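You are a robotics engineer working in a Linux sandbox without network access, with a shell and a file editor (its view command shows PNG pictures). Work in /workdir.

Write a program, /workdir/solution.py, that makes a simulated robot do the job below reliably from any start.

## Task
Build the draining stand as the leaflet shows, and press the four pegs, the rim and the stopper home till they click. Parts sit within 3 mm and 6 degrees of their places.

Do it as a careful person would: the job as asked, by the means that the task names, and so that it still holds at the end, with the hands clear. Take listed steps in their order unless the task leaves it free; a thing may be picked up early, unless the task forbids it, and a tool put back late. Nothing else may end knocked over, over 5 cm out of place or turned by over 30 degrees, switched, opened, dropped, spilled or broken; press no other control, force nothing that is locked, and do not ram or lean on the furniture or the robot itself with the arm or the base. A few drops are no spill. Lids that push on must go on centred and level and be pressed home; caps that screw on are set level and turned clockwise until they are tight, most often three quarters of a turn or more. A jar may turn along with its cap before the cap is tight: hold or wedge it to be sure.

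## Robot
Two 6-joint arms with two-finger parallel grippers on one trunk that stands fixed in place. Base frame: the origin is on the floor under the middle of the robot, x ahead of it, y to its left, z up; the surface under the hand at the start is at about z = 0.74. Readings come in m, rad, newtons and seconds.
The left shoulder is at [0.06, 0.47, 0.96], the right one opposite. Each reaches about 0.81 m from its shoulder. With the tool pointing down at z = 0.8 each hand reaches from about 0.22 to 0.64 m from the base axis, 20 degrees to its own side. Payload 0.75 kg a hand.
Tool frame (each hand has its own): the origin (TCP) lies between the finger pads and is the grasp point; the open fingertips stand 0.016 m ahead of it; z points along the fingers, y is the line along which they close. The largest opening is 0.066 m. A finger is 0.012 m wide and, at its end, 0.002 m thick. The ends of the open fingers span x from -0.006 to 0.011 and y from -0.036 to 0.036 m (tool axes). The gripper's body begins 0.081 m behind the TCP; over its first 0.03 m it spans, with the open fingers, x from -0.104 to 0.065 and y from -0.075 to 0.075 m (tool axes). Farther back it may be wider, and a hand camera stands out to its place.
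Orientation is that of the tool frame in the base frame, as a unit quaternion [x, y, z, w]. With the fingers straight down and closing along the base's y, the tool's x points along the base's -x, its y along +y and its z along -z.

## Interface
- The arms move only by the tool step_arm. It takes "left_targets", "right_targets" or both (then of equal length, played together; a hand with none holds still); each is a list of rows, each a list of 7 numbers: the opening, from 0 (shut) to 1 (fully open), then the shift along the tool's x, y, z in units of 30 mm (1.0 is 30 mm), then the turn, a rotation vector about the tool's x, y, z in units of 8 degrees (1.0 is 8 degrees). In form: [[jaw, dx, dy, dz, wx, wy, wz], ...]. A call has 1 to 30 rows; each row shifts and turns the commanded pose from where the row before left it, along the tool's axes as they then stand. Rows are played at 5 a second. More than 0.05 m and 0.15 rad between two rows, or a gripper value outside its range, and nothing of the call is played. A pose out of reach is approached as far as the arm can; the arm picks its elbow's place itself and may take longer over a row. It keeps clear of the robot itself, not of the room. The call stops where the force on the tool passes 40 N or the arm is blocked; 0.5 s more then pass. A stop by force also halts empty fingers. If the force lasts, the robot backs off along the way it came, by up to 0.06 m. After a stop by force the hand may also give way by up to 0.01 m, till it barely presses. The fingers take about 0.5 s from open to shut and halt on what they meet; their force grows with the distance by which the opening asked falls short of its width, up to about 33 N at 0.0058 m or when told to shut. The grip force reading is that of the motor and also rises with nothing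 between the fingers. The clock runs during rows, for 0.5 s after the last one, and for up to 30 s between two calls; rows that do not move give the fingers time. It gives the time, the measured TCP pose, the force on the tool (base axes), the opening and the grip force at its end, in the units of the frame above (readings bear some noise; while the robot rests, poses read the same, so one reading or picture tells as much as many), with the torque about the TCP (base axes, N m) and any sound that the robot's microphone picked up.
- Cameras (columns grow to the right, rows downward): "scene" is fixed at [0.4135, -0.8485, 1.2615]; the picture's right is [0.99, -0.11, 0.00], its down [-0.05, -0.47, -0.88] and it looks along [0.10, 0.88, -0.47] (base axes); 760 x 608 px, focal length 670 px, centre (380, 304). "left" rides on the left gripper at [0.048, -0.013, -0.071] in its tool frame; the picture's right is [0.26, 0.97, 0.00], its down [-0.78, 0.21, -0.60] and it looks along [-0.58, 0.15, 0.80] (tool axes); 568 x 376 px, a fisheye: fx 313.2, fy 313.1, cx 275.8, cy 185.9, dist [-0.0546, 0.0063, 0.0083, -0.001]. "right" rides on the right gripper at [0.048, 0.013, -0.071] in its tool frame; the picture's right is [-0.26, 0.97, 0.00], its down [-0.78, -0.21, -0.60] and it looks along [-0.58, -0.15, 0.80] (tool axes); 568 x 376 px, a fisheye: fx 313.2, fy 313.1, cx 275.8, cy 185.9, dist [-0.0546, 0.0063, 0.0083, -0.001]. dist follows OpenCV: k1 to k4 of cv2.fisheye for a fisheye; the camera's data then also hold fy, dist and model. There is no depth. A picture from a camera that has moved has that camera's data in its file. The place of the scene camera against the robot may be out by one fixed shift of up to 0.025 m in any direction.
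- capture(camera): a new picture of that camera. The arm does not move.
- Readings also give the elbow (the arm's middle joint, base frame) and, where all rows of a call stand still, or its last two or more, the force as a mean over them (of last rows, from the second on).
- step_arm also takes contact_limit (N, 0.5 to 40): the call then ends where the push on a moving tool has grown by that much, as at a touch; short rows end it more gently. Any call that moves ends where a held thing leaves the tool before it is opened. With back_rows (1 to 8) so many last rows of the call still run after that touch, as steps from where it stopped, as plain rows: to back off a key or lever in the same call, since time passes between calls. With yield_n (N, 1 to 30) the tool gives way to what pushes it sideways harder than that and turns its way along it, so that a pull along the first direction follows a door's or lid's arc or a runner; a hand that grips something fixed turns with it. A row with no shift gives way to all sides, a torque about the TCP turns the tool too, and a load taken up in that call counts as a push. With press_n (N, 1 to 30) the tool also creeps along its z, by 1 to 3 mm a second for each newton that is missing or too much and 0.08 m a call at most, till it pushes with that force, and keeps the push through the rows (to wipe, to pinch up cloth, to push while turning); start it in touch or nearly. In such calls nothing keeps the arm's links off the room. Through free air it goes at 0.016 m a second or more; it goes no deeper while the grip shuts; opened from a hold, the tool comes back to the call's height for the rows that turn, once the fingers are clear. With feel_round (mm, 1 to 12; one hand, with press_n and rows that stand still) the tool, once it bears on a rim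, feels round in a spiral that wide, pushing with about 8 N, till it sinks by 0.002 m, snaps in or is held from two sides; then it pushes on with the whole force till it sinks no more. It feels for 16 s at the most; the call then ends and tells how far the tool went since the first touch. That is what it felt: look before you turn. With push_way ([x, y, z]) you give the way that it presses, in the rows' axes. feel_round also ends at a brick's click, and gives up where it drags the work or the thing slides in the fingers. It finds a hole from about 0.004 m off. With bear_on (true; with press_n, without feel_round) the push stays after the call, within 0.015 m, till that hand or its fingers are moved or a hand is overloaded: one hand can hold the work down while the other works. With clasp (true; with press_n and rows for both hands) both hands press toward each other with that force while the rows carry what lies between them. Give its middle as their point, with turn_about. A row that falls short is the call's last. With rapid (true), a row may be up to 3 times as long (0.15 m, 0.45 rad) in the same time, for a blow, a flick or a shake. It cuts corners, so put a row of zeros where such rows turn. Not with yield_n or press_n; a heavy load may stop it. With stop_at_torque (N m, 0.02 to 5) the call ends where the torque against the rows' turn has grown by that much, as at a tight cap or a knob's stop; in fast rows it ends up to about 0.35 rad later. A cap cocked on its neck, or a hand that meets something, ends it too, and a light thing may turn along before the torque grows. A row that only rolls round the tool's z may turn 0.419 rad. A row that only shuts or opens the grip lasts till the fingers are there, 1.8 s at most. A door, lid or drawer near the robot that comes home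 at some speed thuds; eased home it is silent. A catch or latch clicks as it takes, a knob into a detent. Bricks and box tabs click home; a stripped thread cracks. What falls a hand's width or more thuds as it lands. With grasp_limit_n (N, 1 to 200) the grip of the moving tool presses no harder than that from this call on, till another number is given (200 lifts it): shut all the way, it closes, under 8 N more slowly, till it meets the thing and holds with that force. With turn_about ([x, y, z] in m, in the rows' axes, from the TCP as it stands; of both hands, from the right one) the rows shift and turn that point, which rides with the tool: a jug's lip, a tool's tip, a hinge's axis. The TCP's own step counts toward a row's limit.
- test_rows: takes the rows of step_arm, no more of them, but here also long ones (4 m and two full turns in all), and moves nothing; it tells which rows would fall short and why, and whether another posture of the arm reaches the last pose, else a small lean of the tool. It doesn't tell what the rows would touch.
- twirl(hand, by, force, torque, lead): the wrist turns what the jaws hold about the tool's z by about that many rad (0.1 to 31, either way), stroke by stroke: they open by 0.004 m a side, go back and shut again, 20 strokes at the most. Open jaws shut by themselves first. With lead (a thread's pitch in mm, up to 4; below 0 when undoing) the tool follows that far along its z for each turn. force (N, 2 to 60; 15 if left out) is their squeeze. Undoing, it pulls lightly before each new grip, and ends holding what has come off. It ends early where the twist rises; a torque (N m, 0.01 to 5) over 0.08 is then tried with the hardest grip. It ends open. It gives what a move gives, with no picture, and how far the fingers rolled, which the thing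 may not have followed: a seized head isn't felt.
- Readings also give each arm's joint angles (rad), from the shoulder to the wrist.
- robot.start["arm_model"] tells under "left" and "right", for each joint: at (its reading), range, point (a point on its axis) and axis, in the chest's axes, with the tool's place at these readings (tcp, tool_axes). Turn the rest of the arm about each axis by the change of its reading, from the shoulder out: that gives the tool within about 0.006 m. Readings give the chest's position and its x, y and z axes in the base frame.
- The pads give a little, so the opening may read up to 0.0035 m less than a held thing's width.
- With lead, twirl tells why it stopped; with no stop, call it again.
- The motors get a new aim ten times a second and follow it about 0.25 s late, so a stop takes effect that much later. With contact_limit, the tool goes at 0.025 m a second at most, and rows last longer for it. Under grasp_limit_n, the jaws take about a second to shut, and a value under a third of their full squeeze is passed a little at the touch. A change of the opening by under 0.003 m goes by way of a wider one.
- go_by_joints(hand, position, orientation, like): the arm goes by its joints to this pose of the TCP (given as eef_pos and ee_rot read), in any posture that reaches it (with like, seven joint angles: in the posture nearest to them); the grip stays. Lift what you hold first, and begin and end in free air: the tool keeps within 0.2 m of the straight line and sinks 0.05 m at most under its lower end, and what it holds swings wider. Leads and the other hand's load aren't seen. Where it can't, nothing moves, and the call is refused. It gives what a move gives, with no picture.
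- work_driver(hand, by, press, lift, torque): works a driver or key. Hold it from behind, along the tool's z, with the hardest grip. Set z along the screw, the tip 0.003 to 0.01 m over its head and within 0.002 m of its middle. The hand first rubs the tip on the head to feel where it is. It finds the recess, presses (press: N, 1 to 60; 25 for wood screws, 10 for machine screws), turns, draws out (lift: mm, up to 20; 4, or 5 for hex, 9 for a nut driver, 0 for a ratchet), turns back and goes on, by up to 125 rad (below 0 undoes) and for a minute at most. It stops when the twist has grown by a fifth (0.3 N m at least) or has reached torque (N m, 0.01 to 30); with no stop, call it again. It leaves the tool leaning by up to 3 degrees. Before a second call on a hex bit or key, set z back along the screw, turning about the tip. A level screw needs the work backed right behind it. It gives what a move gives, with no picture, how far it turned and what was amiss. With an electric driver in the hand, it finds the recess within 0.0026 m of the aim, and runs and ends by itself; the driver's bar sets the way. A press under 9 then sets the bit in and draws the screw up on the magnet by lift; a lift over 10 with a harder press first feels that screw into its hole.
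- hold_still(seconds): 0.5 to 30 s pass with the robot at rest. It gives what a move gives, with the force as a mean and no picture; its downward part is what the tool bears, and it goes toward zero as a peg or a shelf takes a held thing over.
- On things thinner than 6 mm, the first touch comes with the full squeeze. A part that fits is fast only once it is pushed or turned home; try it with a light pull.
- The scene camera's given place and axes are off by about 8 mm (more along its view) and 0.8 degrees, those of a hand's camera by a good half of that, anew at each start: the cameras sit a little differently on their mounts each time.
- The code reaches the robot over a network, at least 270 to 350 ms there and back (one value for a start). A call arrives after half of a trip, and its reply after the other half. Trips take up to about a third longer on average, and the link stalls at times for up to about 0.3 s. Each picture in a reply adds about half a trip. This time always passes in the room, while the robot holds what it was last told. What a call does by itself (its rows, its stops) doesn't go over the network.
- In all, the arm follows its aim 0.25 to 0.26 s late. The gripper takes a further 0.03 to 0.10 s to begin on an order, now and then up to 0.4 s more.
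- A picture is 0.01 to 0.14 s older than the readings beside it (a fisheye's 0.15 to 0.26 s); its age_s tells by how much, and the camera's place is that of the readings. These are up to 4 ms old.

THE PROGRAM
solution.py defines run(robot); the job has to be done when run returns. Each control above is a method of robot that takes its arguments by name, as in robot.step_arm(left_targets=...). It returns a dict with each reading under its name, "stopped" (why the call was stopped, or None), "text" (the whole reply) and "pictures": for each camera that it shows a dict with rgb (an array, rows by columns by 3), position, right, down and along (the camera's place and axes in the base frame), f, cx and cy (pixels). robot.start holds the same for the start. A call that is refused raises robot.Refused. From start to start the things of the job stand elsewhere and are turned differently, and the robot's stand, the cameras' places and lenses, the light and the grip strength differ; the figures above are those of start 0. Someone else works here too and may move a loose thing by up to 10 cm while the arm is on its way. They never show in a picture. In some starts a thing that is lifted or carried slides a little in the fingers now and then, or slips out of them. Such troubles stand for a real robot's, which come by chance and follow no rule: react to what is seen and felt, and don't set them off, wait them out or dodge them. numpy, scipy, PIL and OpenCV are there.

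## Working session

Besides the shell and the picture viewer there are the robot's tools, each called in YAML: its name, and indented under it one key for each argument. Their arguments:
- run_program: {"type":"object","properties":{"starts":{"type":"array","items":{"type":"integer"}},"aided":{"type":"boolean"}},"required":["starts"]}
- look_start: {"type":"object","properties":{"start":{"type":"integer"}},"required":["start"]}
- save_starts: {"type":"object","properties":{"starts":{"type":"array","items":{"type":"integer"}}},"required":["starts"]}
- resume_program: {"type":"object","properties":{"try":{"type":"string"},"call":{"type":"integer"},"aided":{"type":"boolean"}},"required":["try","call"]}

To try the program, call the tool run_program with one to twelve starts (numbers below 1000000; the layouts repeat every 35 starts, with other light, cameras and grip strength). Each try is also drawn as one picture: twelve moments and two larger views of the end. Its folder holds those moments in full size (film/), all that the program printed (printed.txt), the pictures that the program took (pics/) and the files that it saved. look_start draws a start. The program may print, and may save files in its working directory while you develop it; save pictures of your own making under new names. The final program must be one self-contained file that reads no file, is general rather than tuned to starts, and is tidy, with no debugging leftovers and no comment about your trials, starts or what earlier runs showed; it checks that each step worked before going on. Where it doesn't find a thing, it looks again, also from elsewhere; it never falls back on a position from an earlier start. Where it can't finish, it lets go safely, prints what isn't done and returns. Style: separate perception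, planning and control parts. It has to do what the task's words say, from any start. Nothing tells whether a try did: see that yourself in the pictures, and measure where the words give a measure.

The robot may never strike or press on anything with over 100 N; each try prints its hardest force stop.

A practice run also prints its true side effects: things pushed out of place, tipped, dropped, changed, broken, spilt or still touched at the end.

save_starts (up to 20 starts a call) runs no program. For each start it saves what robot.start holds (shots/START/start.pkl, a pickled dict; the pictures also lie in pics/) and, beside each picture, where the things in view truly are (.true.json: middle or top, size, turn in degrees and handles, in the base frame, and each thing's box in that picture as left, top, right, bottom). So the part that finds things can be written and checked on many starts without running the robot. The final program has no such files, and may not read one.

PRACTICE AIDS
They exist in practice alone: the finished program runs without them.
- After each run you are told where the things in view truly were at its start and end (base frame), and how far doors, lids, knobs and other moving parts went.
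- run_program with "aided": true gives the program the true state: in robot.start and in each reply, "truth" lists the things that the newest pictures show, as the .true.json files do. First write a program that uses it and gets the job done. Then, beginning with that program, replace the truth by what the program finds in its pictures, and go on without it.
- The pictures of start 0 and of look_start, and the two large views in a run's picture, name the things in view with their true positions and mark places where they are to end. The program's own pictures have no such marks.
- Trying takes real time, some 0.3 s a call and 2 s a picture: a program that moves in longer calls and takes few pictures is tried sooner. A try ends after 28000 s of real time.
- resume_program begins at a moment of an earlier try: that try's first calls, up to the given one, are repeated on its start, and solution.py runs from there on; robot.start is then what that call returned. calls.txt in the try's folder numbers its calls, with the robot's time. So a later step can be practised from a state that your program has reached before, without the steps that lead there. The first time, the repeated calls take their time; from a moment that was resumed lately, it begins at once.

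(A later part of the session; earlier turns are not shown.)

```bash
cd /workdir && cat src/c_parts.py && cat dev/t_sto.py dev/t_fe2.py dev/par.sh dev/ed.py && cat mk.py
```

```text
from b_shapes import *  # DEV
# ======================================================================================
# The kit and the gripper, in millimetres.
# ======================================================================================


def slab(half_x, half_y, low, high, colour, spacing=3.1, x=0, y=0, outline=(OUTLINE, 1.0), crease=0.6):
    profile = [(-3, low), (0, low), (0, high), (-3, high)]
    return Sweep(rectangle(half_x, half_y, spacing, 0, x, y), profile, colour, {2: crease} if crease else None, outline)


def mat_shape(half_x=158.8, half_y=398.0, thickness=12.0):
    return Shape([slab(half_x, half_y, -thickness, 0, BLUE, 6.3, crease=0)], [Block(half_x, half_y, -thickness, 0)])


def hoop_holder_shape(half_x=50.0, half_y=105.0, wall=30.0, height=22.0):
    middles = (wall / 2 - half_x, half_x - wall / 2)
    return Shape([slab(wall / 2, half_y, 0, height, WOOD, 3.3, x) for x in middles],
                 [Block(wall / 2, half_y, 0, height, x) for x in middles] + [Block(half_x, half_y, 0, 4)])


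def peg_holder_shape(half_x=25.0, half_y=95.0, height=22.0):
    return Shape([slab(half_x, half_y, 0, height, WOOD, 3.3)], [Block(half_x, half_y, 0, height)])


def base_shape(half_x=145.0, half_y=100.0, corner=13.0, wall=17.0, undercut=3.1, floor=6.5,
               row_x=-33.9, rail_y=36.7, bar_y=-62.0, stud=3.7, stud_top=19.6,
               cup_x=103.9, cup_y=44.8, cup=32.6, cup_bore=28.6, cup_top=19.4,
               spout_x=103.8, spout_y=-54.7, spout_bore=4.0, spout_top=19.3):
    studs = [(row_x + end, y) for end in (-92, 92) for y in (rail_y - 35, rail_y + 35, bar_y)] + [(cup_x, cup_y)]
    side = [(-5, 0), (-undercut, 0), (0, wall - 2), (-1, wall), (-4, wall)]
    drawing = [Sweep(rectangle(half_x, half_y, 3.1, corner), side, WHITE),
               Sweep(circle(60, cup_x, cup_y), [(cup, floor), (cup, cup_top), (cup_bore, cup_top), (cup_bore, floor)],
                     WHITE, {1: 0.4, 2: 0.4}, None),
               Holes([(spout_x, spout_y, spout_top)], EZ, spout_bore, WHITE, count=24)]
    drawing += [Sweep(circle(10, x, y), [(stud, floor), (stud, stud_top), (0, stud_top)], WHITE, {1: 0.3}, None) for x, y in studs]
    solids = [Block(half_x - 4, half_y - 4, 0, floor), Tube(cup_bore, cup, 0, cup_top, cup_x, cup_y),
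              Tube(0, 7, 0, spout_top - 1, spout_x, spout_y)]
    solids += [Block(2, half_y - 5, 3, wall - 0.5, side * (half_x - 2.5)) for side in (1, -1)]
    solids += [Block(half_x - 5, 2, 3, wall - 0.5, 0, side * (half_y - 2.5)) for side in (1, -1)]
    return Shape(drawing, solids + [Tube(0, 4, 0, stud_top, x, y) for x, y in studs])


def drilled_shape(half_y, height, holes, hole, end_hole, sunk, colour):
    mouths = Holes([(x, 0, height - sunk) for x in (*holes, -92, 92)], EZ, [hole] * len(holes) + [end_hole] * 2, colour)
    return Shape([slab(102, half_y, 0, height, colour, 2.6), mouths], [Block(102, half_y, 0, height)])


RAIL_HOLES = (-70, -42, -14, 14, 42, 70)
BAR_HOLES = (-66, -22, 22, 66)


def rail_shape(half_y=11.0, height=18.0, hole=4.36, end_hole=4.33, sunk=1.0):
    return drilled_shape(half_y, height, RAIL_HOLES, hole, end_hole, sunk, WOOD)


def bar_shape(half_y=14.0, height=20.0, hole=6.32, end_hole=4.35, sunk=0.7):
    return drilled_shape(half_y, height, BAR_HOLES, hole, end_hole, sunk, BROWN)


def hoop_shape(half=35.0, wire=4.0, top=90.0):
    spring = top - wire - half
    leg, angle = np.linspace(3, spring, 20), np.linspace(0, np.pi, 42)[1:-1]
    line = np.vstack([np.c_[0 * leg - half, 0 * leg, leg], np.c_[-half * np.cos(angle), 0 * angle, spring + half * np.sin(angle)],
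                      np.c_[0 * leg + half, 0 * leg, leg[::-1]]])
    feet = [Sweep(circle(10, x), [(0, 0), (wire - 1, 0), (wire, 1)], GREEN) for x in (-half, half)]
    return Shape([Wire(line, wire, GREEN)] + feet, [Beads(line, wire)])


def peg_shape(shaft=6.0, cap=6.9, cap_low=85.0, cap_high=96.5, tip=3.9, length=100.0, point=4.5):
    return Shape([Sweep(circle(16), [(0, 0), (point, 0), (shaft, 2), (shaft, cap_low)], WOOD),
                  Sweep(circle(20), [(shaft, cap_low), (cap, cap_low), (cap, cap_high), (tip, length), (0, length)], GREEN)],
                 [Tube(0, shaft, 0, length - 2), Tube(0, cap, cap_low, cap_high), Tube(0, tip, 0, length)])


def grid_shape(radius=24.5, ring=20.0, hub=8.8, bore=4.5, height=7.8):
    return Shape([Sweep(circle(56), [(ring, 0), (radius, 0), (radius, height), (ring, height)], GREEN, {2: 0.5}),
                  Sweep(circle(40), [(radius, height), (ring, height), (ring, 0)], GREEN, {1: 0.6}, None),
                  Sweep(circle(20), [(hub, 0), (hub, height), (bore, height), (bore, 0)], GREEN, {1: 0.5, 2: 1.0}, None)],
                 [Tube(0, radius, 0, height - 0.5)])


def sleeve_shape(radius=28.5, bore=25.5, height=85.0, first_row=20.5, row_pitch=11.0, spot=2.0):
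    bearings = [(k + row / 2) * 2 * np.pi / 18 for row in range(5) for k in range(18)]
    axes = np.c_[np.cos(bearings), np.sin(bearings), np.zeros(90)]
    centres = radius * axes + np.outer(np.repeat(first_row + row_pitch * np.arange(5), 18), EZ)
    wall = [(bore, 1), (bore, 0), (radius, 0), (radius, height), (bore, height), (bore, height - 1)]
    return Shape([Sweep(circle(64), wall, STEEL, {1: 0.5, 2: 0.5, 3: 1.0, 4: 1.0}, (SEAM, 0.25)),
                  Holes(centres, axes, spot, STEEL, SPOT, 0.7, 4)], [Tube(bore, radius, 0, height)])


def rim_shape(flange=28.8, spigot=25.0, bore=22.0, shoulder=7.3, height=15.4):
    profile = [(bore, 1), (bore, 0), (spigot, 0), (spigot, shoulder), (flange, shoulder), (flange, height), (bore, height), (bore, 1)]
    return Shape([Sweep(circle(56), profile, GREEN, {5: 0.6}, (OUTLINE, 1.0)),
                  Sweep(circle(48), [(flange, height), (bore, height), (bore, 0)], GREEN, {1: 0.7}, None)],
                 [Tube(bore, spigot, 0, height), Tube(bore, flange, shoulder, height)])


def stopper_shape(radius=12.0, top=9.6, height=20.0, shoulder=17.6, bore=7.3):
    return Shape([Sweep(circle(36), [(bore, 0), (radius, 0), (radius, shoulder), (top, height), (0, height)], BLACK),
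                  Holes([(0, 0, 0)], -EZ, bore, BLACK, weight=0.7)], [Tube(0, radius, 0, shoulder), Tube(0, top, 0, height)])


UPRIGHT, ON_SIDE, UPTURNED = about_x(0), about_x(np.pi / 2), about_x(np.pi)


@dataclass
class Hold:
    """A place to grip a thing: a point on it, the width there, and how far past it the fingertips go.

    The fingers close along the y of the hold's axes. They come down its z, or lean about its y.
    From a shallow hold they sink on a little, as far as what lies under the thing lets them.
    To a skewed hold they come turned by the skew, and the thing turns to their pads as they shut.
    """
    point: tuple
    width: float
    depth: float
    cost: float = 0.0
    axes: np.ndarray = field(default_factory=UPRIGHT.copy)
    skew: np.ndarray = field(default_factory=UPRIGHT.copy)

    @property
    def shallow(self):
        return self.depth < 2

    def yielding(self):
        """The motion of the thing, in its own frame, as the fingers shut."""
        point = pose(np.array(self.point) * MM, self.axes)
        return point @ pose(rotation=self.skew) @ inverse(point)


@dataclass(eq=False)
class Kind:
    """A kind of thing. folds: how often it looks the same in a turn about z (0: round)."""
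    name: str
    shape: Shape
    colour: int
    folds: int
    rests: tuple = (UPRIGHT,)           # how it may lie on a level surface, the handiest way first
    holds: tuple = ()
    fallen_holds: tuple = ()            # further ones, for when it does not stand upright
    entry: float = 0.0                  # mm from where it first meets its seat to where it is home
    clicks: bool = False
    feet: tuple = ((0, 0, 0),)          # the points that have to meet the seat
    drop: float = 0.0                   # mm above its seat at which the fingers have no more room and let go
    topples: float = 0.0                # a tilt from which it falls upright, if it cannot be turned back otherwise

    @property
    def round(self):
        return self.folds in (0, 18)


def bar_kind(name, shape, colour):
    """A bar is gripped across, best in its middle; by its top alone where it lies close to the mat's edge."""
    width, height = 2 * shape.high[1] / MM, shape.high[2] / MM
    holds = (*(Hold((x, 0, height / 2 + 1), width, 5, abs(x) / 25) for x in (0, -14, 14, -28, 28, -42, 42)),
             *(Hold((x, 0, height - 1.5), width, 2.5, 1.2 + abs(x) / 20) for x in (0, -14, 14)))
    fallen = tuple(Hold((x, -side * (width / 2 - 4), height / 2), height, 3, abs(x) / 25, about_x(side * np.pi / 2))
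                   for x in (0, -28, 28) for side in (1, -1))
    return Kind(name, shape, colour, 2, (UPRIGHT, ON_SIDE), holds, fallen, 14, feet=((-92, 0, 0), (92, 0, 0)), topples=40 * DEG)


def hoop_kind():
    """A hoop is gripped at its top; a fallen one by a leg, or else anywhere round its wire."""
    holds = tuple(Hold((0, 0, 86), 8, 7, abs(roll) / 70, about_x(roll * DEG)) for roll in (0, -18, 18, -32, 32))
    leg = about_y(np.pi / 2)
    stations = (((35, 0, 50), leg, 1.0), ((35, 0, 22), leg, 1.6), ((24.7, 0, 75.7), about_y(np.pi / 4), 1.6), ((0, 0, 86), UPRIGHT, 1.6))
    fallen = (*(Hold(point, 8, 1.5, cost, axes @ about_x(k * np.pi / 4)) for point, axes, cost in stations for k in range(8)),
              *(Hold((35, 0, 50), 8, -1.5, 1.1, leg @ about_x(side * np.pi / 2)) for side in (1, -1)))
    return Kind("hoop", hoop_shape(), GREEN, 2, (ON_SIDE,), holds, fallen, 17.5, feet=((-35, 0, 0), (35, 0, 0)))


MAT = Kind("mat", mat_shape(), BLUE, 2)
HOOP_HOLDER = Kind("hoop holder", hoop_holder_shape(), WOOD, 2)
PEG_HOLDER = Kind("peg holder", peg_holder_shape(), WOOD, 2)
BASE = Kind("base", base_shape(), WHITE, 1)
RAIL, BAR, HOOP = bar_kind("rail", rail_shape(), WOOD), bar_kind("peg bar", bar_shape(), BROWN), hoop_kind()
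PEG = Kind("peg", peg_shape(), WOOD, 0, (ON_SIDE,), (Hold((0, 0, 91), 13.8, 4), Hold((0, 0, 74), 12, 4, 0.2)),
           (Hold((0, 0, 74), 12, 0.5, 0.6), *(Hold((0, 0, z), 12, 3, 1.0) for z in (55, 35, 15))), 16, True)
GRID = Kind("grid", grid_shape(), GREEN, 0, holds=(Hold((0, 0, 4.8), 49, 2.5), Hold((0, 0, 7.3), 49, 2.5, 0.3)), entry=14, drop=11.5)
SLEEVE = Kind("sleeve", sleeve_shape(), STEEL, 18, (UPRIGHT, ON_SIDE), (Hold((0, 0, 72), 57, 6), Hold((0, 0, 52), 57, 6, 0.3)),
              (Hold((0, 0, 13), 57, 6, 0.1), Hold((0, 0, 33), 57, 6, 0.3)), 14)
RIM = Kind("rim", rim_shape(), GREEN, 0, (UPRIGHT, UPTURNED), (Hold((0, 0, 12), 57.6, 3),),
           (Hold((0, 0, 11), 57.6, 1), Hold((0, 0, 9.5), 57.6, 1, 0.2)), 7.5, True, topples=72 * DEG)
STOPPER = Kind("stopper", stopper_shape(), BLACK, 0, (UPRIGHT, ON_SIDE, UPTURNED), (Hold((0, 0, 12), 24, 4),), entry=14, clicks=True)

CARRIERS = (BASE, HOOP_HOLDER, PEG_HOLDER)

WALL_HOLDS = [Hold((x, y, 12.5), 4, 3.5, axes=about_z(facing)) for x, y, facing in
              ((0, -97.5, 0), (0, 97.5, 0), (-143, 0, np.pi / 2), (143, 0, np.pi / 2))]

# The leaflet's easel, from the middle of its front edge: the sheet's half width and lean, and its room with some to spare.
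SHEET_HALF, SHEET_LEAN = 215, 30 * DEG
EASEL = Shape([], [Hull(np.array([(x, y, z) for x, z in ((0, 0), (90, 290), (200, 290), (200, 0)) for y in (-235, 218)]) * MM)])

# In the mat's frame: the wall, the side table and the table's front edge.
SURROUNDINGS = (Shape([], [Block(900, 100, -12, 900, 0, 702)]), Shape([], [Block(500, 200, -12, 130, 350, -785)]))
TABLE_FRONT = -0.18

# How the kit is laid out: roughly where the mat lies, the base and the holders on the mat, the hoops and pegs in their holders.
MAT_PLACE = pose((0.48, 0.05, 0.752))
BASE_PLACE = flat_pose(0.0457, 0, 0, -np.pi / 2)
HOOP_HOLDER_PLACE, PEG_HOLDER_PLACE = pose((0.0707, 0.2798, 0)), pose((0.1057, -0.2797, 0))
HOOP_SLOTS = [pose((0, (36 * k - 90) * MM, 4 * MM)) for k in range(6)]
PEG_SLOTS = [pose((0, (67.5 - 45 * k) * MM, 4 * MM)) for k in range(4)]

# Where the parts belong, in the frame of the base.
FLOOR, ROW_X, RAIL_Y, BAR_Y, CUP, SPOUT = 6.8, -34.1, 36.8, -61.8, (103.9, 44.8), (103.8, -54.7)


def seat(x, y, z, yaw=0.0):
    return flat_pose(x * MM, y * MM, z * MM, yaw)


RAIL_SEATS = [seat(ROW_X, RAIL_Y + side, FLOOR) for side in (35, -35)]
HOOP_SEATS = [seat(ROW_X + x, RAIL_Y, FLOOR + 0.7, np.pi / 2) for x in RAIL_HOLES[::-1]]
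GRID_SEAT = SLEEVE_SEAT = seat(*CUP, FLOOR)
RIM_SEAT = seat(*CUP, FLOOR + 77.5)
STOPPER_SEAT = seat(*SPOUT, FLOOR)
BAR_SEAT = seat(ROW_X, BAR_Y, FLOOR)
PEG_SEATS = [seat(ROW_X + x, BAR_Y, FLOOR + 3.9) for x in BAR_HOLES]

TABLE_TOP = 0.74
MAT_TOP = TABLE_TOP + 0.012

OPENING = 0.066
FINGER_END = 15.6 * MM
PINCH = np.array([4, 0, 11]) * MM       # the middle of the fingertips' pads in the tool's frame


def corners(half_x, half_y, low, high, x=0, y=0):
    return np.array(list(itertools.product((x - half_x, x + half_x), (y - half_y, y + half_y), (low, high))), float)


def finger_hulls(gap):
    """Both fingers as the corners of convex pieces, in the tool's frame."""
    middle = [(x, y, -35) for x in (-19.2, 19.1) for y in (5, 24)]
    wedge = [(x, y, 15.6) for x in (-1, 8.9) for y in (0, 2)] + middle
    angle = np.arange(12) * np.pi / 6
    bulge = [(x, y, z) for x, z in (*zip(15 + 13.5 * np.cos(angle), -51.5 + 13.5 * np.sin(angle)), (23.1, -44)) for y in (7, 26.2)]
    root = middle + [(x, y, -85) for x in (-30, 20) for y in (7, 26.2)]
    return [(np.array(piece) * MM + (0, gap / 2, 0)) * (1, side, 1) for piece in (wedge, bulge, root) for side in (1, -1)]


def body_hulls(side):
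    """The slide, the housing, the motor and the hand's camera; side is 1 for the left hand."""
    camera = [(x, (y - 14) * side, z) for x, z in ((65, -80), (52, -69), (54, -93), (24, -84), (24, -90)) for y in (-10, 10)]
    return [corners(*box) * MM for box in ((24, 72, -111, -81), (29, 24, -140, -83, -75), (32, 32, -200, -111))] + [np.array(camera) * MM]


class FingerEdges:
    """The outlines of the open fingers as their own camera sees them."""

    def edges(self, eye):
        lines = (((8.87, 2.1, 15.6), (19.1, 24, -35), 14, (0, 1, 1)), ((8.87, 0.07, 15.6), (-1, 0.07, 15.6), 5, (0, -1, 1)),
                 ((-1, 0.07, 15.6), (-19, 5, -35), 14, (0, -1, 0)))
        pieces = []
        for (a, b, count, outward), side in itertools.product(lines, (1, -1)):
            mirror, way = np.array([1, side, 1]), np.subtract(b, a)
            points = (a + np.linspace(0.1, 0.85, count)[:, None] * way) * MM + (0, OPENING / 2, 0)
            pieces.append(Edges.of(points * mirror, unit(way) * mirror, -unit(outward) * mirror, BLACK, OUTLINE))
        return pieces


FINGERS = Shape([FingerEdges()], [Block(1, 1, -200, -199)])
from sv import *
for f in sys.argv[1:]:
    s,views=load_sv(f); s.surroundings=[]; find_surroundings(s,views)
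    def on(name,*a):
        if name=='trial' and a[1].kind is STOPPER: print('  trial',(carry(a[2],STOPPER.shape.middle)*1e3).round(),a[2][2,2].round(1),'->',(carry(a[3],STOPPER.shape.middle)*1e3).round(),round(a[4],2))
    HOOKS[:]=[on]
    for t in s.loose_parts: find_loose(s,t,views,0.4)
    print(f,s.stopper.middle*1e3,s.stopper.pose[2,2])
from sv import *
from sheet import sheet
import json
W,D,H=215,154,267
for f in sys.argv[1:]:
    s,views=load_sv(f); t0=time.process_time(); s.surroundings=[]; find_surroundings(s,views); pl=s.surroundings[0][1]; loc=inverse(s.mat.pose)@pl
    L=int(f.split('_')[1]); sc={}
    HOOKS[:]=[lambda name,*a: sc.__setitem__(a[1],a[2]) if name=='found' else None]
    for t in s.loose_parts: find_loose(s,t,views,0.4)
    for v in views: s.observe([v])
    s.searching=False
    print(L,f.split('_')[2][:-4],(loc[:2,3]*1e3).round(),round(yaw_of(loc)/DEG),' '.join(f'{t.kind.name[:3]}{v:.2f}' for t,v in sc.items()),'gap',[(t.kind.name,round(g*1e3)) for t in s.known(s.mat) if (g:=gap_between(t.shape,t.pose,s.surroundings[:1]))<0.05],flush=True)
    P(open(f'/tmp/S_L{L:02d}x.pkl','wb')).dump(s)
    ims=[]
    for v in (views[4],views[12]):
        im=np.ascontiguousarray(v.picture.rgb[:,:,::-1]); cs=carry(pl,np.array([(D,218,H),(0,218,0),(0,-235,0),(D,-235,H)])*MM)
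        for a,b in zip(cs,cs[1:]):
            for p in v.picture.project(np.linspace(a,b,70)):
                if abs(p).max()<2000: cv2.circle(im,(int(p[0]),int(p[1])),2,(0,0,255),-1)
        im=im[40:,:380] if v is views[4] else im[40:,188:]
        im=im.copy(); cv2.putText(im,str(L),(5,25),0,1,(0,0,255),2); ims.append(im)
    cv2.imwrite(f'/tmp/E_{L:02d}.png',np.hstack(ims))
# par.sh script args...: runs a script on two halves of the arguments
s=$1; shift; export OMP_NUM_THREADS=1 OPENBLAS_NUM_THREADS=1
A=$(printf '%s\n' "$@" | awk 'NR%2==0'); B=$(printf '%s\n' "$@" | awk 'NR%2==1')
python $s $A > /tmp/a.txt 2>&1 & python $s $B > /tmp/b.txt 2>&1; wait; cat /tmp/a.txt /tmp/b.txt | cut -c1-${W:-250}
def sub(f,a,b,n=1):
    f='/workdir/src/'+f+('' if f.endswith('.py') else '.py'); s=open(f).read(); assert a in s,(f,a); assert n!=1 or s.count(a)==1,(f,a,s.count(a)); open(f,'w').write(s.replace(a,b))
def between(f,a,b,new):
    f='/workdir/src/'+f+('' if f.endswith('.py') else '.py'); s=open(f).read(); i=s.index(a); k=s.index(b,i+1) if b else len(s); open(f,'w').write(s[:i]+new+s[k:])
"""mk.py            -> dev stub for a whole run
mk.py RUN CALL [job] -> dev stub that resumes from a checkpoint
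mk.py final      -> the self-contained program"""
import sys,glob,re
a=sys.argv[1:]
if a[:1]==['final']:
    text='\n\n'.join(''.join(l for l in open(f) if not l.rstrip().endswith('# DEV')).strip('\n')+'\n' for f in sorted(glob.glob('/workdir/src/[a-z]_*.py')))
    text=re.sub(r'\n{4,}','\n\n\n',text)
    text=text.replace('surprise: float','surprise: float').replace('float(np.sqrt(moved @ pull)),\n               )','float(np.sqrt(moved @ pull)))')
    open(a[1] if len(a)>1 else '/workdir/solution.py','w').write(text)
else:
    args=''
    if a:
        d=glob.glob(f'/workdir/runs/{a[0]}*')[0]; args=f", resume='{d}/cp{int(a[1]):04d}.pkl', base={a[1]}"
        if len(a)>2: args+=f", job=__import__('jobs').{a[2]}"
    open('/workdir/solution.py','w').write(f"import sys; sys.path[:0]=['/workdir/dev','/workdir/src']\nimport live\ndef run(robot):\n    live.go(robot{args})\n")
```

```bash
cd /workdir && cat src/h_finding.py
```

```text
from g_scene import *  # DEV
# ======================================================================================
# Perception, part 4: finding the kit with arms that are not yet calibrated, and finding loose things.
# ======================================================================================

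TABLE_TINT = (0.0, 0.02)


def lock_on_mat(scene, view):
    """Corrects a rough belief by laying the mat, less the base, over the blue of a picture."""
    scene.enter(view)
    picture, mat = view.picture, scene.mat
    pixels = np.mgrid[4:picture.width:7, 4:picture.height:7].reshape(2, -1).T
    blue, *others = (picture.colours[colour][pixels[:, 1], pixels[:, 0]] for colour in (BLUE, WOOD, BROWN, GREEN, BLACK))
    usable = picture.open_at(pixels) & (np.max(others, axis=0) < 0.3) & (picture.sights(pixels)[:, 2] < -0.35)
    blue, sights, eye = blue[usable], picture.sights(pixels[usable]), picture.pose[:3, 3]
    base_place = inverse(mat.pose) @ scene.base.pose

    def expected(place, width):
        start, ways = carry(inverse(place), eye), sights @ place[:3, :3]

        def outside(shape, frame, z):
            points = carry(inverse(frame), start + ways * ((z - start[2]) / ways[:, 2])[:, None])
            return (np.abs(points[:, :2]) - shape.high[:2]).max(axis=1)

        inside = np.min([-outside(MAT.shape, np.eye(4), 0)] + [outside(BASE.shape, base_place, z) for z in (0, 17 * MM)], axis=0)
        return 0.5 + 0.5 * np.tanh(inside / width)

    rows, place = scene.against_camera(view, mat), mat.pose
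    stiffness = np.linalg.inv(scene.belief.spread(rows) + FIT_NOISE)
    for width in np.repeat([40, 25, 15, 9, 5], 5) * MM:
        now = expected(place, width)
        slope = np.stack([(expected(nudged(place, 1e-5 * step), width) - now) / 1e-5 for step in np.eye(6)], axis=1)
        information = 0.3 * slope.T @ slope
        pull = 0.3 * slope.T @ (blue - now) - stiffness @ difference(place, mat.pose)
        place = nudged(place, np.linalg.solve(information + stiffness, pull))
    moved = difference(place, mat.pose)
    scene.belief.learn(rows, information, (information + stiffness) @ moved, scatter(3 * MM, 0.4 * DEG))


def orient_base(scene, views):
    """Tells which way round the base lies, from its cup, spout and studs."""
    base, scores = scene.base, []
    for half_turn in (np.eye(4), flat_pose(0, 0, 0, np.pi)):
        fits = [align(view.picture, base.shape, base.pose @ half_turn, scatter(2 * MM, 0.5 * DEG), scene.bodies(base)) for view in views]
        scores.append(sum(fit.found for fit in fits if fit))
    if scores[1] > scores[0]:
        base.unknown.value = base.pose @ flat_pose(0, 0, 0, np.pi)


def lay_out_kit(scene):
    """Expects the holders on the mat, and the hoops and pegs in them; the other parts have stood on the mat at first."""
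    for part in scene.loose_parts:
        part.unknown.value = scene.mat.pose
    for holder, place, slots, parts in ((scene.hoop_holder, HOOP_HOLDER_PLACE, HOOP_SLOTS, scene.hoops),
                                        (scene.peg_holder, PEG_HOLDER_PLACE, PEG_SLOTS, scene.pegs)):
        holder.expect(scene.mat.pose @ place, lying_flat(5 * MM, 1.5 * DEG), scene.mat)
        for part, slot in zip(parts, holder.pose @ np.array(slots)):
            part.expect(slot, part.play(lying_flat(0.5 * MM, 0.7 * DEG, 0.3 * MM, 1.2 * DEG), place=slot), holder)
            part.rests_on = holder


def balance(arm, views):
    """Finds a camera's colour cast: most of what it sees in a survey is the grey of the table."""
    tints = [picture.tints()[(arm.lens.blocked == 0) & (picture.smooth.min(axis=2) > 40) & (picture.smooth.max(axis=2) < 240)]
             for picture in (view.picture for view in views)]
    arm.cast = np.median(np.vstack(tints), axis=0) - TABLE_TINT
    for view in views:
        view.picture.colours = view.picture.classify(arm.cast)


# Each round through the views starts from a share of the first doubt, and trusts a single fit more than the last round did.
CALIBRATION = ((1.0, scatter(3 * MM, 0.6 * DEG), 1), (0.3, scatter(1 * MM, 0.25 * DEG), -1),
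               (0.1, scatter(0.3 * MM, 0.1 * DEG), 1), (0.05, FIT_NOISE, -1))


def calibrate(scene, views):
    """Finds the errors of both arms and the fixed part of the kit from the survey's views; tells how well the worse arm's agree."""
    own_views = {arm: [view for view in views if view.arm is arm] for arm in scene.arms}
    for arm, own in own_views.items():
        scene.fit_mount(arm, own)
        balance(arm, own)
    scene.mat.expect(MAT_PLACE, lying_flat(60 * MM, 3 * DEG))
    scene.base.expect(MAT_PLACE @ BASE_PLACE, lying_flat(12 * MM, 3 * DEG), scene.mat)
    for _ in range(2):
        for arm in scene.arms:
            arm.distrust()
        scene.mat.expect(scene.mat.pose, lying_flat(60 * MM, 3 * DEG))
        scene.base.expect(scene.mat.pose @ BASE_PLACE, lying_flat(12 * MM, 3 * DEG), scene.mat)
        for view in views:
            lock_on_mat(scene, view)
    lay_out_kit(scene)
    rough = scene.belief.covariance.copy()
    for share, noise, order in CALIBRATION:
        scene.belief.covariance, scene.noise = share * rough, noise
        for view in views[::order]:
            scene.observe([view])
        orient_base(scene, views)
        hook('pass', scene, views)  # DEV
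    return min(tally([fit for view in own for fit in view.fits.values()])[1] for own in own_views.values())


def find_easel(scene, views):
    """The pose of the easel behind the mat: where its sheet takes in the most print, with blank table before and beside it."""
    lines = scene.mat.pose @ np.array([flat_pose(x * MM, 0, TABLE_TOP - MAT_TOP, yaw * DEG)
                                       for x in range(184, 271, 6) for yaw in range(-12, 13, 2)])
    across, up = np.arange(-410, 411, 5), np.r_[-18:31:5, 42:140:16]
    rows = np.where(up[:, None] > 0, about_y(SHEET_LEAN)[:, 2], EX) * up[:, None]
    grid = (rows[:, None] + np.outer(across, EY)).reshape(-1, 3) * MM
    points, total, count = np.vstack([carry(line, grid) for line in lines]), 0, 1
    for picture in (view.picture for view in views):
        eye, pixels = picture.pose[:3, 3], picture.project(points)
        shown = picture.open_at(pixels) & (np.linalg.norm(points - eye, axis=1) < 0.55)
        shown[shown] = ~hidden(scene.bodies(), eye, points[shown], 3 * MM)
        total, count = total + shown * (sample(picture.ink(), pixels.reshape(len(lines), -1, 2)).ravel() - 0.12), count + shown
    printed, middles = (total / count).reshape(len(lines), len(up), -1), across[np.abs(across) < 170]
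    beyond = np.abs(across[:, None] - middles) - SHEET_HALF
    inside, beside = 1.0 * (beyond <= 0), 3.0 * (beyond > 0) * (beyond < 25)
    scores = printed[:, up > -5].sum(axis=1) @ (inside - beside) - 3 * printed[:, up < -5].sum(axis=1) @ inside
    line, middle = np.unravel_index(np.argmax(scores), scores.shape)
    return lines[line] @ pose(middles[middle] * MM * EY)


def find_surroundings(scene, views):
    scene.surroundings = [(EASEL, find_easel(scene, views))] + [(shape, scene.mat.pose) for shape in SURROUNDINGS]


CELL = 4 * MM
WORK_AREA = (-0.19, 0.37, -0.62, 0.62)      # the table top round the middle of the mat: x from, to, y from, to
VIEW_NOISE = scatter(0.6 * MM, 0.3 * DEG)


class FloorMap:
    """Where, seen from above, several views agree on a colour that no known thing accounts for."""

    def __init__(self, scene, views, height, by_spots, unsure):
        x0, x1, y0, y1 = WORK_AREA + np.repeat(scene.mat.pose[:2, 3], 2)
        self.cells = np.stack(np.meshgrid(np.arange(x0, x1, CELL), np.arange(y0, y1, CELL), [0.0], indexing="ij"), axis=-1)[:, :, 0]
        self.levels = scene.level(self.cells)
        self.cells[..., 2] = self.levels + height
        points, self.sightings = self.cells.reshape(-1, 3), []
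        screens = scene.bodies(scene.mat, None if by_spots else scene.base, *unsure) + scene.surroundings
        for view in views:
            picture, eye = view.picture, view.picture.pose[:3, 3]
            pixels = picture.project(points + (22 * MM * unit((eye - points) * (1, 1, 0.3)) if by_spots else 0))
            shown = np.flatnonzero(picture.open_at(pixels) & (unit(points - eye)[:, 2] < -0.3))
            beyond = points[shown] + (points[shown] - eye) * (height / (eye[2] - points[shown, 2]))[:, None]
            shown = shown[~hidden(screens, eye, beyond, 3 * MM)]
            weight = np.zeros(len(points))
            weight[shown] = np.linalg.norm(points[shown] - eye, axis=1) ** -3
            self.sightings.append((view, pixels.reshape(self.cells.shape[:2] + (2,)), weight.reshape(self.cells.shape[:2])))

    def evidence(self, colour):
        total, count = 0, 1e-9
        for view, pixels, weight in self.sightings:
            total, count = total + weight * sample(view.coloured(colour), pixels), count + weight
        told = (count > 0.1) & ((colour != WHITE) | (self.levels > TABLE_TOP))
        return np.where(told, total / (count + 8) - 0.3, -0.25).astype(np.float32)


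def resting(shape, rotation, x, y, level):
    """The pose in which a thing, so turned, rests on a level with its middle over a point."""
    middle = rotation @ shape.middle
    return pose((x - middle[0], y - middle[1], level - (shape.skin @ rotation[2]).min()), rotation)


def footprint(shape, rotation):
    flat = (shape.skin - shape.middle) @ rotation[:2].T / CELL
    half = int(shape.size / CELL) + 3
    image = np.zeros((2 * half + 1,) * 2, np.uint8)
    cv2.fillConvexPoly(image, cv2.convexHull(np.rint(flat[:, ::-1] + half).astype(np.int32)), 1)
    return image.astype(np.float32)


def guesses(scene, kind, views, unsure=()):
    """Poses in which a loose thing of a kind may lie, with the covariance of each; the unsure things hide nothing."""
    found = []
    for rest in kind.rests:
        height = np.ptp(kind.shape.skin @ rest[2])
        floor = FloorMap(scene, views, 0.6 * height, kind is SLEEVE, unsure)
        evidence = floor.evidence(kind.colour)
        upright = abs(rest[2, 2]) > 0.9
        period = 2 * np.pi if kind in (HOOP, PEG, STOPPER) and not upright else np.pi
        yaws = [0.0] if kind.round and upright else np.arange(0, period, 7.5 * DEG if kind.shape.size > 0.06 else 30 * DEG)
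        prints = [footprint(kind.shape, turn(EZ * yaw) @ rest) for yaw in yaws]
        scores = np.array([cv2.filter2D(evidence, -1, p, borderType=cv2.BORDER_CONSTANT) / p.sum() for p in prints])
        for _ in range(3):
            _, i, k = np.unravel_index(np.argmax(scores), scores.shape)
            order = np.argsort(-scores[:, i, k])[:1 if kind.shape.size > 0.06 else None]
            for n in order if scores[:, i, k].max() > -0.2 else ():
                x, y = floor.cells[i, k, :2]
                found.append((scores[n, i, k], turn(EZ * yaws[n]) @ rest, x, y))
            near = np.linalg.norm(floor.cells[..., :2] - floor.cells[i, k, :2], axis=-1) < 0.03
            onto_cell = np.c_[np.eye(2), np.array([k, i]) - len(prints[0]) // 2]
            scores[:, near | (cv2.warpAffine(prints[order[0]], onto_cell, near.shape[::-1]) > 0)] = -1
    best = max((score for score, *_ in found), default=0)
    return [guess for score, rotation, x, y in found if score + 0.3 > 0.6 * (best + 0.3) for guess in supports(scene, kind, rotation, x, y)]


def supports(scene, kind, rotation, x, y):
    """How a thing may rest over a point: flat on the mat or the table, or leaning on the mat's edge."""
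    shape = kind.shape
    on_mat = np.mean(scene.level(carry(resting(shape, rotation, x, y, 0), shape.skin)) > TABLE_TOP)
    local = carry(inverse(scene.mat.pose), (x, y, 0))
    beyond = np.abs(local[:2]) - MAT.shape.high[:2]
    shift, yaw = (9 * MM, 12 * DEG) if kind is SLEEVE else (4 * MM, 4 * DEG if shape.size > 0.06 else 12 * DEG)
    flat = [level for level, possible in ((MAT_TOP, on_mat > 0.3), (TABLE_TOP, on_mat < 0.2)) if possible]
    options = [(resting(shape, rotation, x, y, level), lying_flat(shift, yaw, 0.2 * MM, 0.2 * DEG), 1.0) for level in flat]
    if 0 < on_mat < 0.75:
        axis = int(np.argmax(beyond))
        hinge = np.cross(EZ, scene.mat.pose[:3, axis] * np.sign(local[axis]))
        reach = np.ptp(shape.skin @ rotation.T @ np.cross(hinge, EZ))
        for share in (0.95, 0.5):
            tilt = np.arctan2(MAT_TOP - TABLE_TOP, share * reach)
            place = resting(shape, turn(hinge * tilt) @ rotation, x, y, TABLE_TOP)
            options.append((place, lying_flat(shift, yaw, 1.5 * MM, 0.3 * tilt), 0.9 if beyond.max() > -4 * MM else 0.75))
    return options


def hidden(bodies, eye, points, grown):
    """Which points lie behind some bodies."""
    behind = np.zeros(len(points), bool)
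    for shape, place in bodies:
        behind[~behind] = shape.hides(carry(inverse(place), eye), carry(inverse(place), points[~behind]), grown)
    return behind


def strays(scene, view, shape):
    """For each pixel: 1 where it has a shape's colour and nothing known accounts for that, 0 where something does, else -1."""
    picture = view.picture
    coloured = (np.max([view.coloured(colour) for colour in shape.colours], axis=0) > 0.5) & (picture.blocked == 0)
    rows, columns = np.nonzero(cv2.dilate(coloured.astype(np.uint8), np.ones((3, 3))))
    ends = picture.on_level(np.c_[columns, rows], TABLE_TOP)
    alike = [body for body in scene.bodies() if body[0].colours & shape.colours] + scene.surroundings
    image = np.full(coloured.shape, -1, np.float32)
    image[rows, columns] = (carry(inverse(scene.mat.pose), ends)[:, 0] > TABLE_FRONT) & ~hidden(alike, picture.pose[:3, 3], ends, 2.5 * MM)
    return image


class Cloud:
    """Where in the space over the table several views agree on stray colours of a shape."""

    def __init__(self, scene, views, shape):
        x0, x1, y0, y1 = WORK_AREA + np.repeat(scene.mat.pose[:2, 3], 2)
        self.corner = np.array([x0, y0, TABLE_TOP + CELL / 2])
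        size = (np.array([x1 - x0, y1 - y0, 0.13]) / CELL).astype(int)
        images, votes = [strays(scene, view, shape) for view in views], np.zeros(size, np.uint8)
        for view, image in zip(views, images):
            pixels = 2 * np.argwhere(image[::2, ::2] > 0)[:, ::-1]
            for layer in range(size[2]):
                cells = np.rint((view.picture.on_level(pixels, self.corner[2] + layer * CELL) - self.corner) / CELL).astype(int)
                votes[tuple(cells[np.all((cells >= 0) & (cells < size), axis=1)].T)] += 1
        cells = np.argwhere(votes >= 2)
        self.points, total, count = self.corner + cells * CELL, np.zeros(len(cells)), 1
        for view, image in zip(views, images):
            pixels = view.picture.project(self.points)
            told = view.picture.open_at(pixels)
            told[told] = ~hidden(scene.bodies(), view.picture.pose[:3, 3], self.points[told], 0)
            column, row = np.rint(pixels * told[:, None]).astype(int).T
            total, count = total + told * image[row, column], count + told * np.abs(image[row, column])
        self.strengths, evidence = np.maximum(total / count, 0), np.zeros(size, np.float32)
        evidence[tuple(cells.T)] = self.strengths
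        self.blurred = {blur: ndimage.gaussian_filter(evidence, blur) for blur in (0.5, 1.5)}

    def at(self, points, blur):
        return ndimage.map_coordinates(self.blurred[blur], np.moveaxis((points - self.corner) / CELL, -1, 0), order=1)


def fallen_guesses(scene, kind, views):
    """Poses in which a fallen thing may lie, on whatever it has landed; the search anneals from many attitudes at once."""
    shape, cloud, random = kind.shape, Cloud(scene, views, kind.shape), np.random.default_rng(0)
    if cloud.strengths.max(initial=0) < 0.4:
        return []
    skin = random.choice(shape.skin, 50)
    inner, outer = (skin + depth * shape.outward(skin) - shape.middle for depth in (-2 * MM, 7 * MM))
    tilts = np.arange(0, min(angle_between(kind.rests[-1][:, 2], EZ) + 46 * DEG, 181 * DEG), 45 * DEG)
    attitudes = np.array([about_z(yaw * DEG) @ about_x(tilt) for tilt in tilts for yaw in range(0, 360, 30)])
    turns = np.repeat(attitudes[:, None], 200, axis=1)
    anchors = random.choice(cloud.points, turns.shape[:2], p=cloud.strengths ** 3 / np.sum(cloud.strengths ** 3))
    middles = anchors - np.einsum("aijk,aik->aij", turns, random.choice(inner, turns.shape[:2]))
    each = np.arange(len(attitudes))[:, None]
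    for spread in 0.72 ** np.arange(9):
        filled, around = (cloud.at(middles[:, :, None] + probes @ np.swapaxes(turns, 2, 3), 1.5 if spread > 0.3 else 0.5).mean(axis=2)
                          for probes in (inner, outer[::2]))
        straying = np.linalg.norm(turns - attitudes[:, None], axis=(2, 3)) / np.sqrt(2)
        scores = (filled - 0.4 * around) / (1 + 0.5 * straying ** 2)
        order = np.argsort(-scores, axis=1)[:, np.arange(100) % 5]
        best = scores.max(axis=1), turns[each, order][:, 0], middles[each, order][:, 0]
        noise = random.standard_normal(order.shape + (6,)) * spread * (np.arange(100) >= 5)[:, None]
        turns = Rotation.from_rotvec(0.25 * noise[..., 3:].reshape(-1, 3)).as_matrix().reshape(order.shape + (3, 3)) @ turns[each, order]
        middles = middles[each, order] + 0.2 * shape.size * noise[..., :3]
    places = pose(best[2] - best[1] @ shape.middle, best[1])
    scores = best[0] * [1 - 0.15 * ramp(unrest(kind, place), 0, 30 * DEG) for place in places]
    chosen = []
    for k in np.argsort(-scores)[:np.sum(scores > 0.7 * scores.max())]:
        if len(chosen) < 16 and not any(same_pose(kind, places[k], other) for other in chosen):
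            chosen.append(places[k])
    return [(place, scatter(3 * MM, min(6 * MM / shape.size, 14 * DEG)), 0.97) for place in chosen]


def unrest(kind, place):
    """By what angle a pose differs from the ways in which a thing lies on a level surface."""
    return min(abs(angle_between(place[:3, 2], EZ) - angle_between(rest[:, 2], EZ)) for rest in kind.rests)


def same_pose(kind, a, b):
    """Whether two poses of a thing are about alike."""
    limit = min(8 * MM / kind.shape.size, 20 * DEG)
    return norm(carry(a, kind.shape.middle) - carry(b, kind.shape.middle)) < 6 * MM and angle_between(a[:3, 2], b[:3, 2]) < limit \
        and (kind.round or abs(a[:3, 0] @ b[:3, 0]) > np.cos(limit))


def trial(scene, thing, place, covariance, views):
    """Fits a guess to several views in turn: the pose that comes of it, and the share and the number of its edges that are found."""
    others, covariance = scene.bodies(*scene.riders(thing)), thing.play(covariance, place=place) + thing.spin(place, 7 * DEG)
    for view in views[:3]:
        fit = align(view.picture, thing.shape, place, covariance + FIT_NOISE, others, view.blobs)
        if fit and fit.agreement > 0.25:
            softened = np.linalg.solve(np.eye(6) + fit.information @ VIEW_NOISE, fit.information)
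            place, covariance = fit.pose, np.linalg.inv(np.linalg.inv(covariance + FIT_NOISE) + 0.3 * softened)
    fits = [fit for fit in (refine(view.picture, thing.shape, place, place, VIEW_NOISE, others, (3, 2)) for view in views) if fit]
    return place, sum(fit.agreement * fit.share for fit in fits) / (sum(fit.share for fit in fits) + 0.15), tally(fits)[0]


def best_views(scene, thing, place, views, count):
    def worth(view):
        share = shown_edges(view.picture, thing.shape, place, scene.bodies(*scene.riders(thing)))[1]
        return share / norm(view.picture.pose[:3, 3] - place[:3, 3])
    return sorted(views, key=worth, reverse=True)[:count]


def best_guess(scene, thing, candidates, views):
    """The score, the fitted pose and the covariance of the candidate that the views bear out best."""
    best, most = (0.0, None, None), 0.0
    for place, covariance, liking in candidates:
        chosen = best_views(scene, thing, place, views, 4)
        fitted, agreement, found = trial(scene, thing, place, covariance, chosen)
        hook('trial', scene, thing, place, fitted, agreement * liking, chosen)  # DEV
        if agreement * liking * found ** 0.35 > most and not scene.taken(thing, fitted):
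            best, most = (agreement * liking, fitted, covariance), agreement * liking * found ** 0.35
    return best


def toppling_way(before, middle):
    """Where the axis of a thing is likely to point after a fall from a pose: as it did, or else with its upper end ahead."""
    return before[:3, 2] + 0.5 * before[2, 2] * unit((middle - before[:3, 3]) * (1, 1, 0))


def holes_shown(scene, thing, place, views):
    """Above zero where some views bear out the holes of a thing at a pose, below where they miss them."""
    fits = [align(view.picture, thing.shape, place, VIEW_NOISE, scene.bodies(thing), view.blobs) for view in views]
    return sum(fit.creases for fit in fits if fit)


def find_loose(scene, thing, views, least, further=()):
    """Looks for a lost thing in some views, anywhere on the table and at some further guesses; it must score the least to be found."""
    score, place, covariance = best_guess(scene, thing, [*further, *guesses(scene, thing.kind, views)], views)
    if score > least:
        before, covariance = thing.pose, np.minimum(covariance, scatter(2 * MM, 3 * DEG))
        thing.expect(place, thing.play(covariance, place=place) + thing.spin(place, 2 * DEG), scene.mat)
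        thing.toppled |= bool(abs(place[2, 2]) < 0.9)
        if thing.kind is SLEEVE and place[:3, 2] @ toppling_way(before, thing.middle) < 0:
            thing.turn_over()
        if thing.kind is BAR and abs(place[2, 2]) < 0.9 \
                and holes_shown(scene, thing, place @ thing.ends_swapped, views) > holes_shown(scene, thing, place, views):
            thing.turn_over()
    hook('found', scene, thing, score)  # DEV
    return thing.found


def find_fallen(scene, thing, views, least, hints):
    """Looks for a lost thing on the table, on other things and at some likely poses."""
    likely = [(place, scatter(3 * MM, 4 * DEG), 1.0) for place in hints]
    return find_loose(scene, thing, views, least, likely + fallen_guesses(scene, thing.kind, views))


def find_carrier(scene, thing, views):
    """Looks for the base or a holder anywhere on the table, and moves the parts on it along; tells whether it was found."""
    candidates = [(thing.pose, lying_flat(5 * MM, 2 * DEG), 1.0)]
    for place, _, _ in guesses(scene, thing.kind, views, scene.riders(thing)):
        yaw = yaw_of(thing.pose) + wrap(yaw_of(place) - yaw_of(thing.pose), np.pi)
        candidates.append((flat_pose(*place[:2, 3], scene.level(place[:3, 3]), yaw), lying_flat(8 * MM, 4 * DEG), 1.0))
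    score, place, _ = best_guess(scene, thing, candidates, views)
    if score > 0.4:
        scene.shake(scene.riders(thing), lying_flat(2 * MM, 1 * DEG), place @ inverse(thing.pose))
    hook('found', scene, thing, score)  # DEV
    return score > 0.4
```

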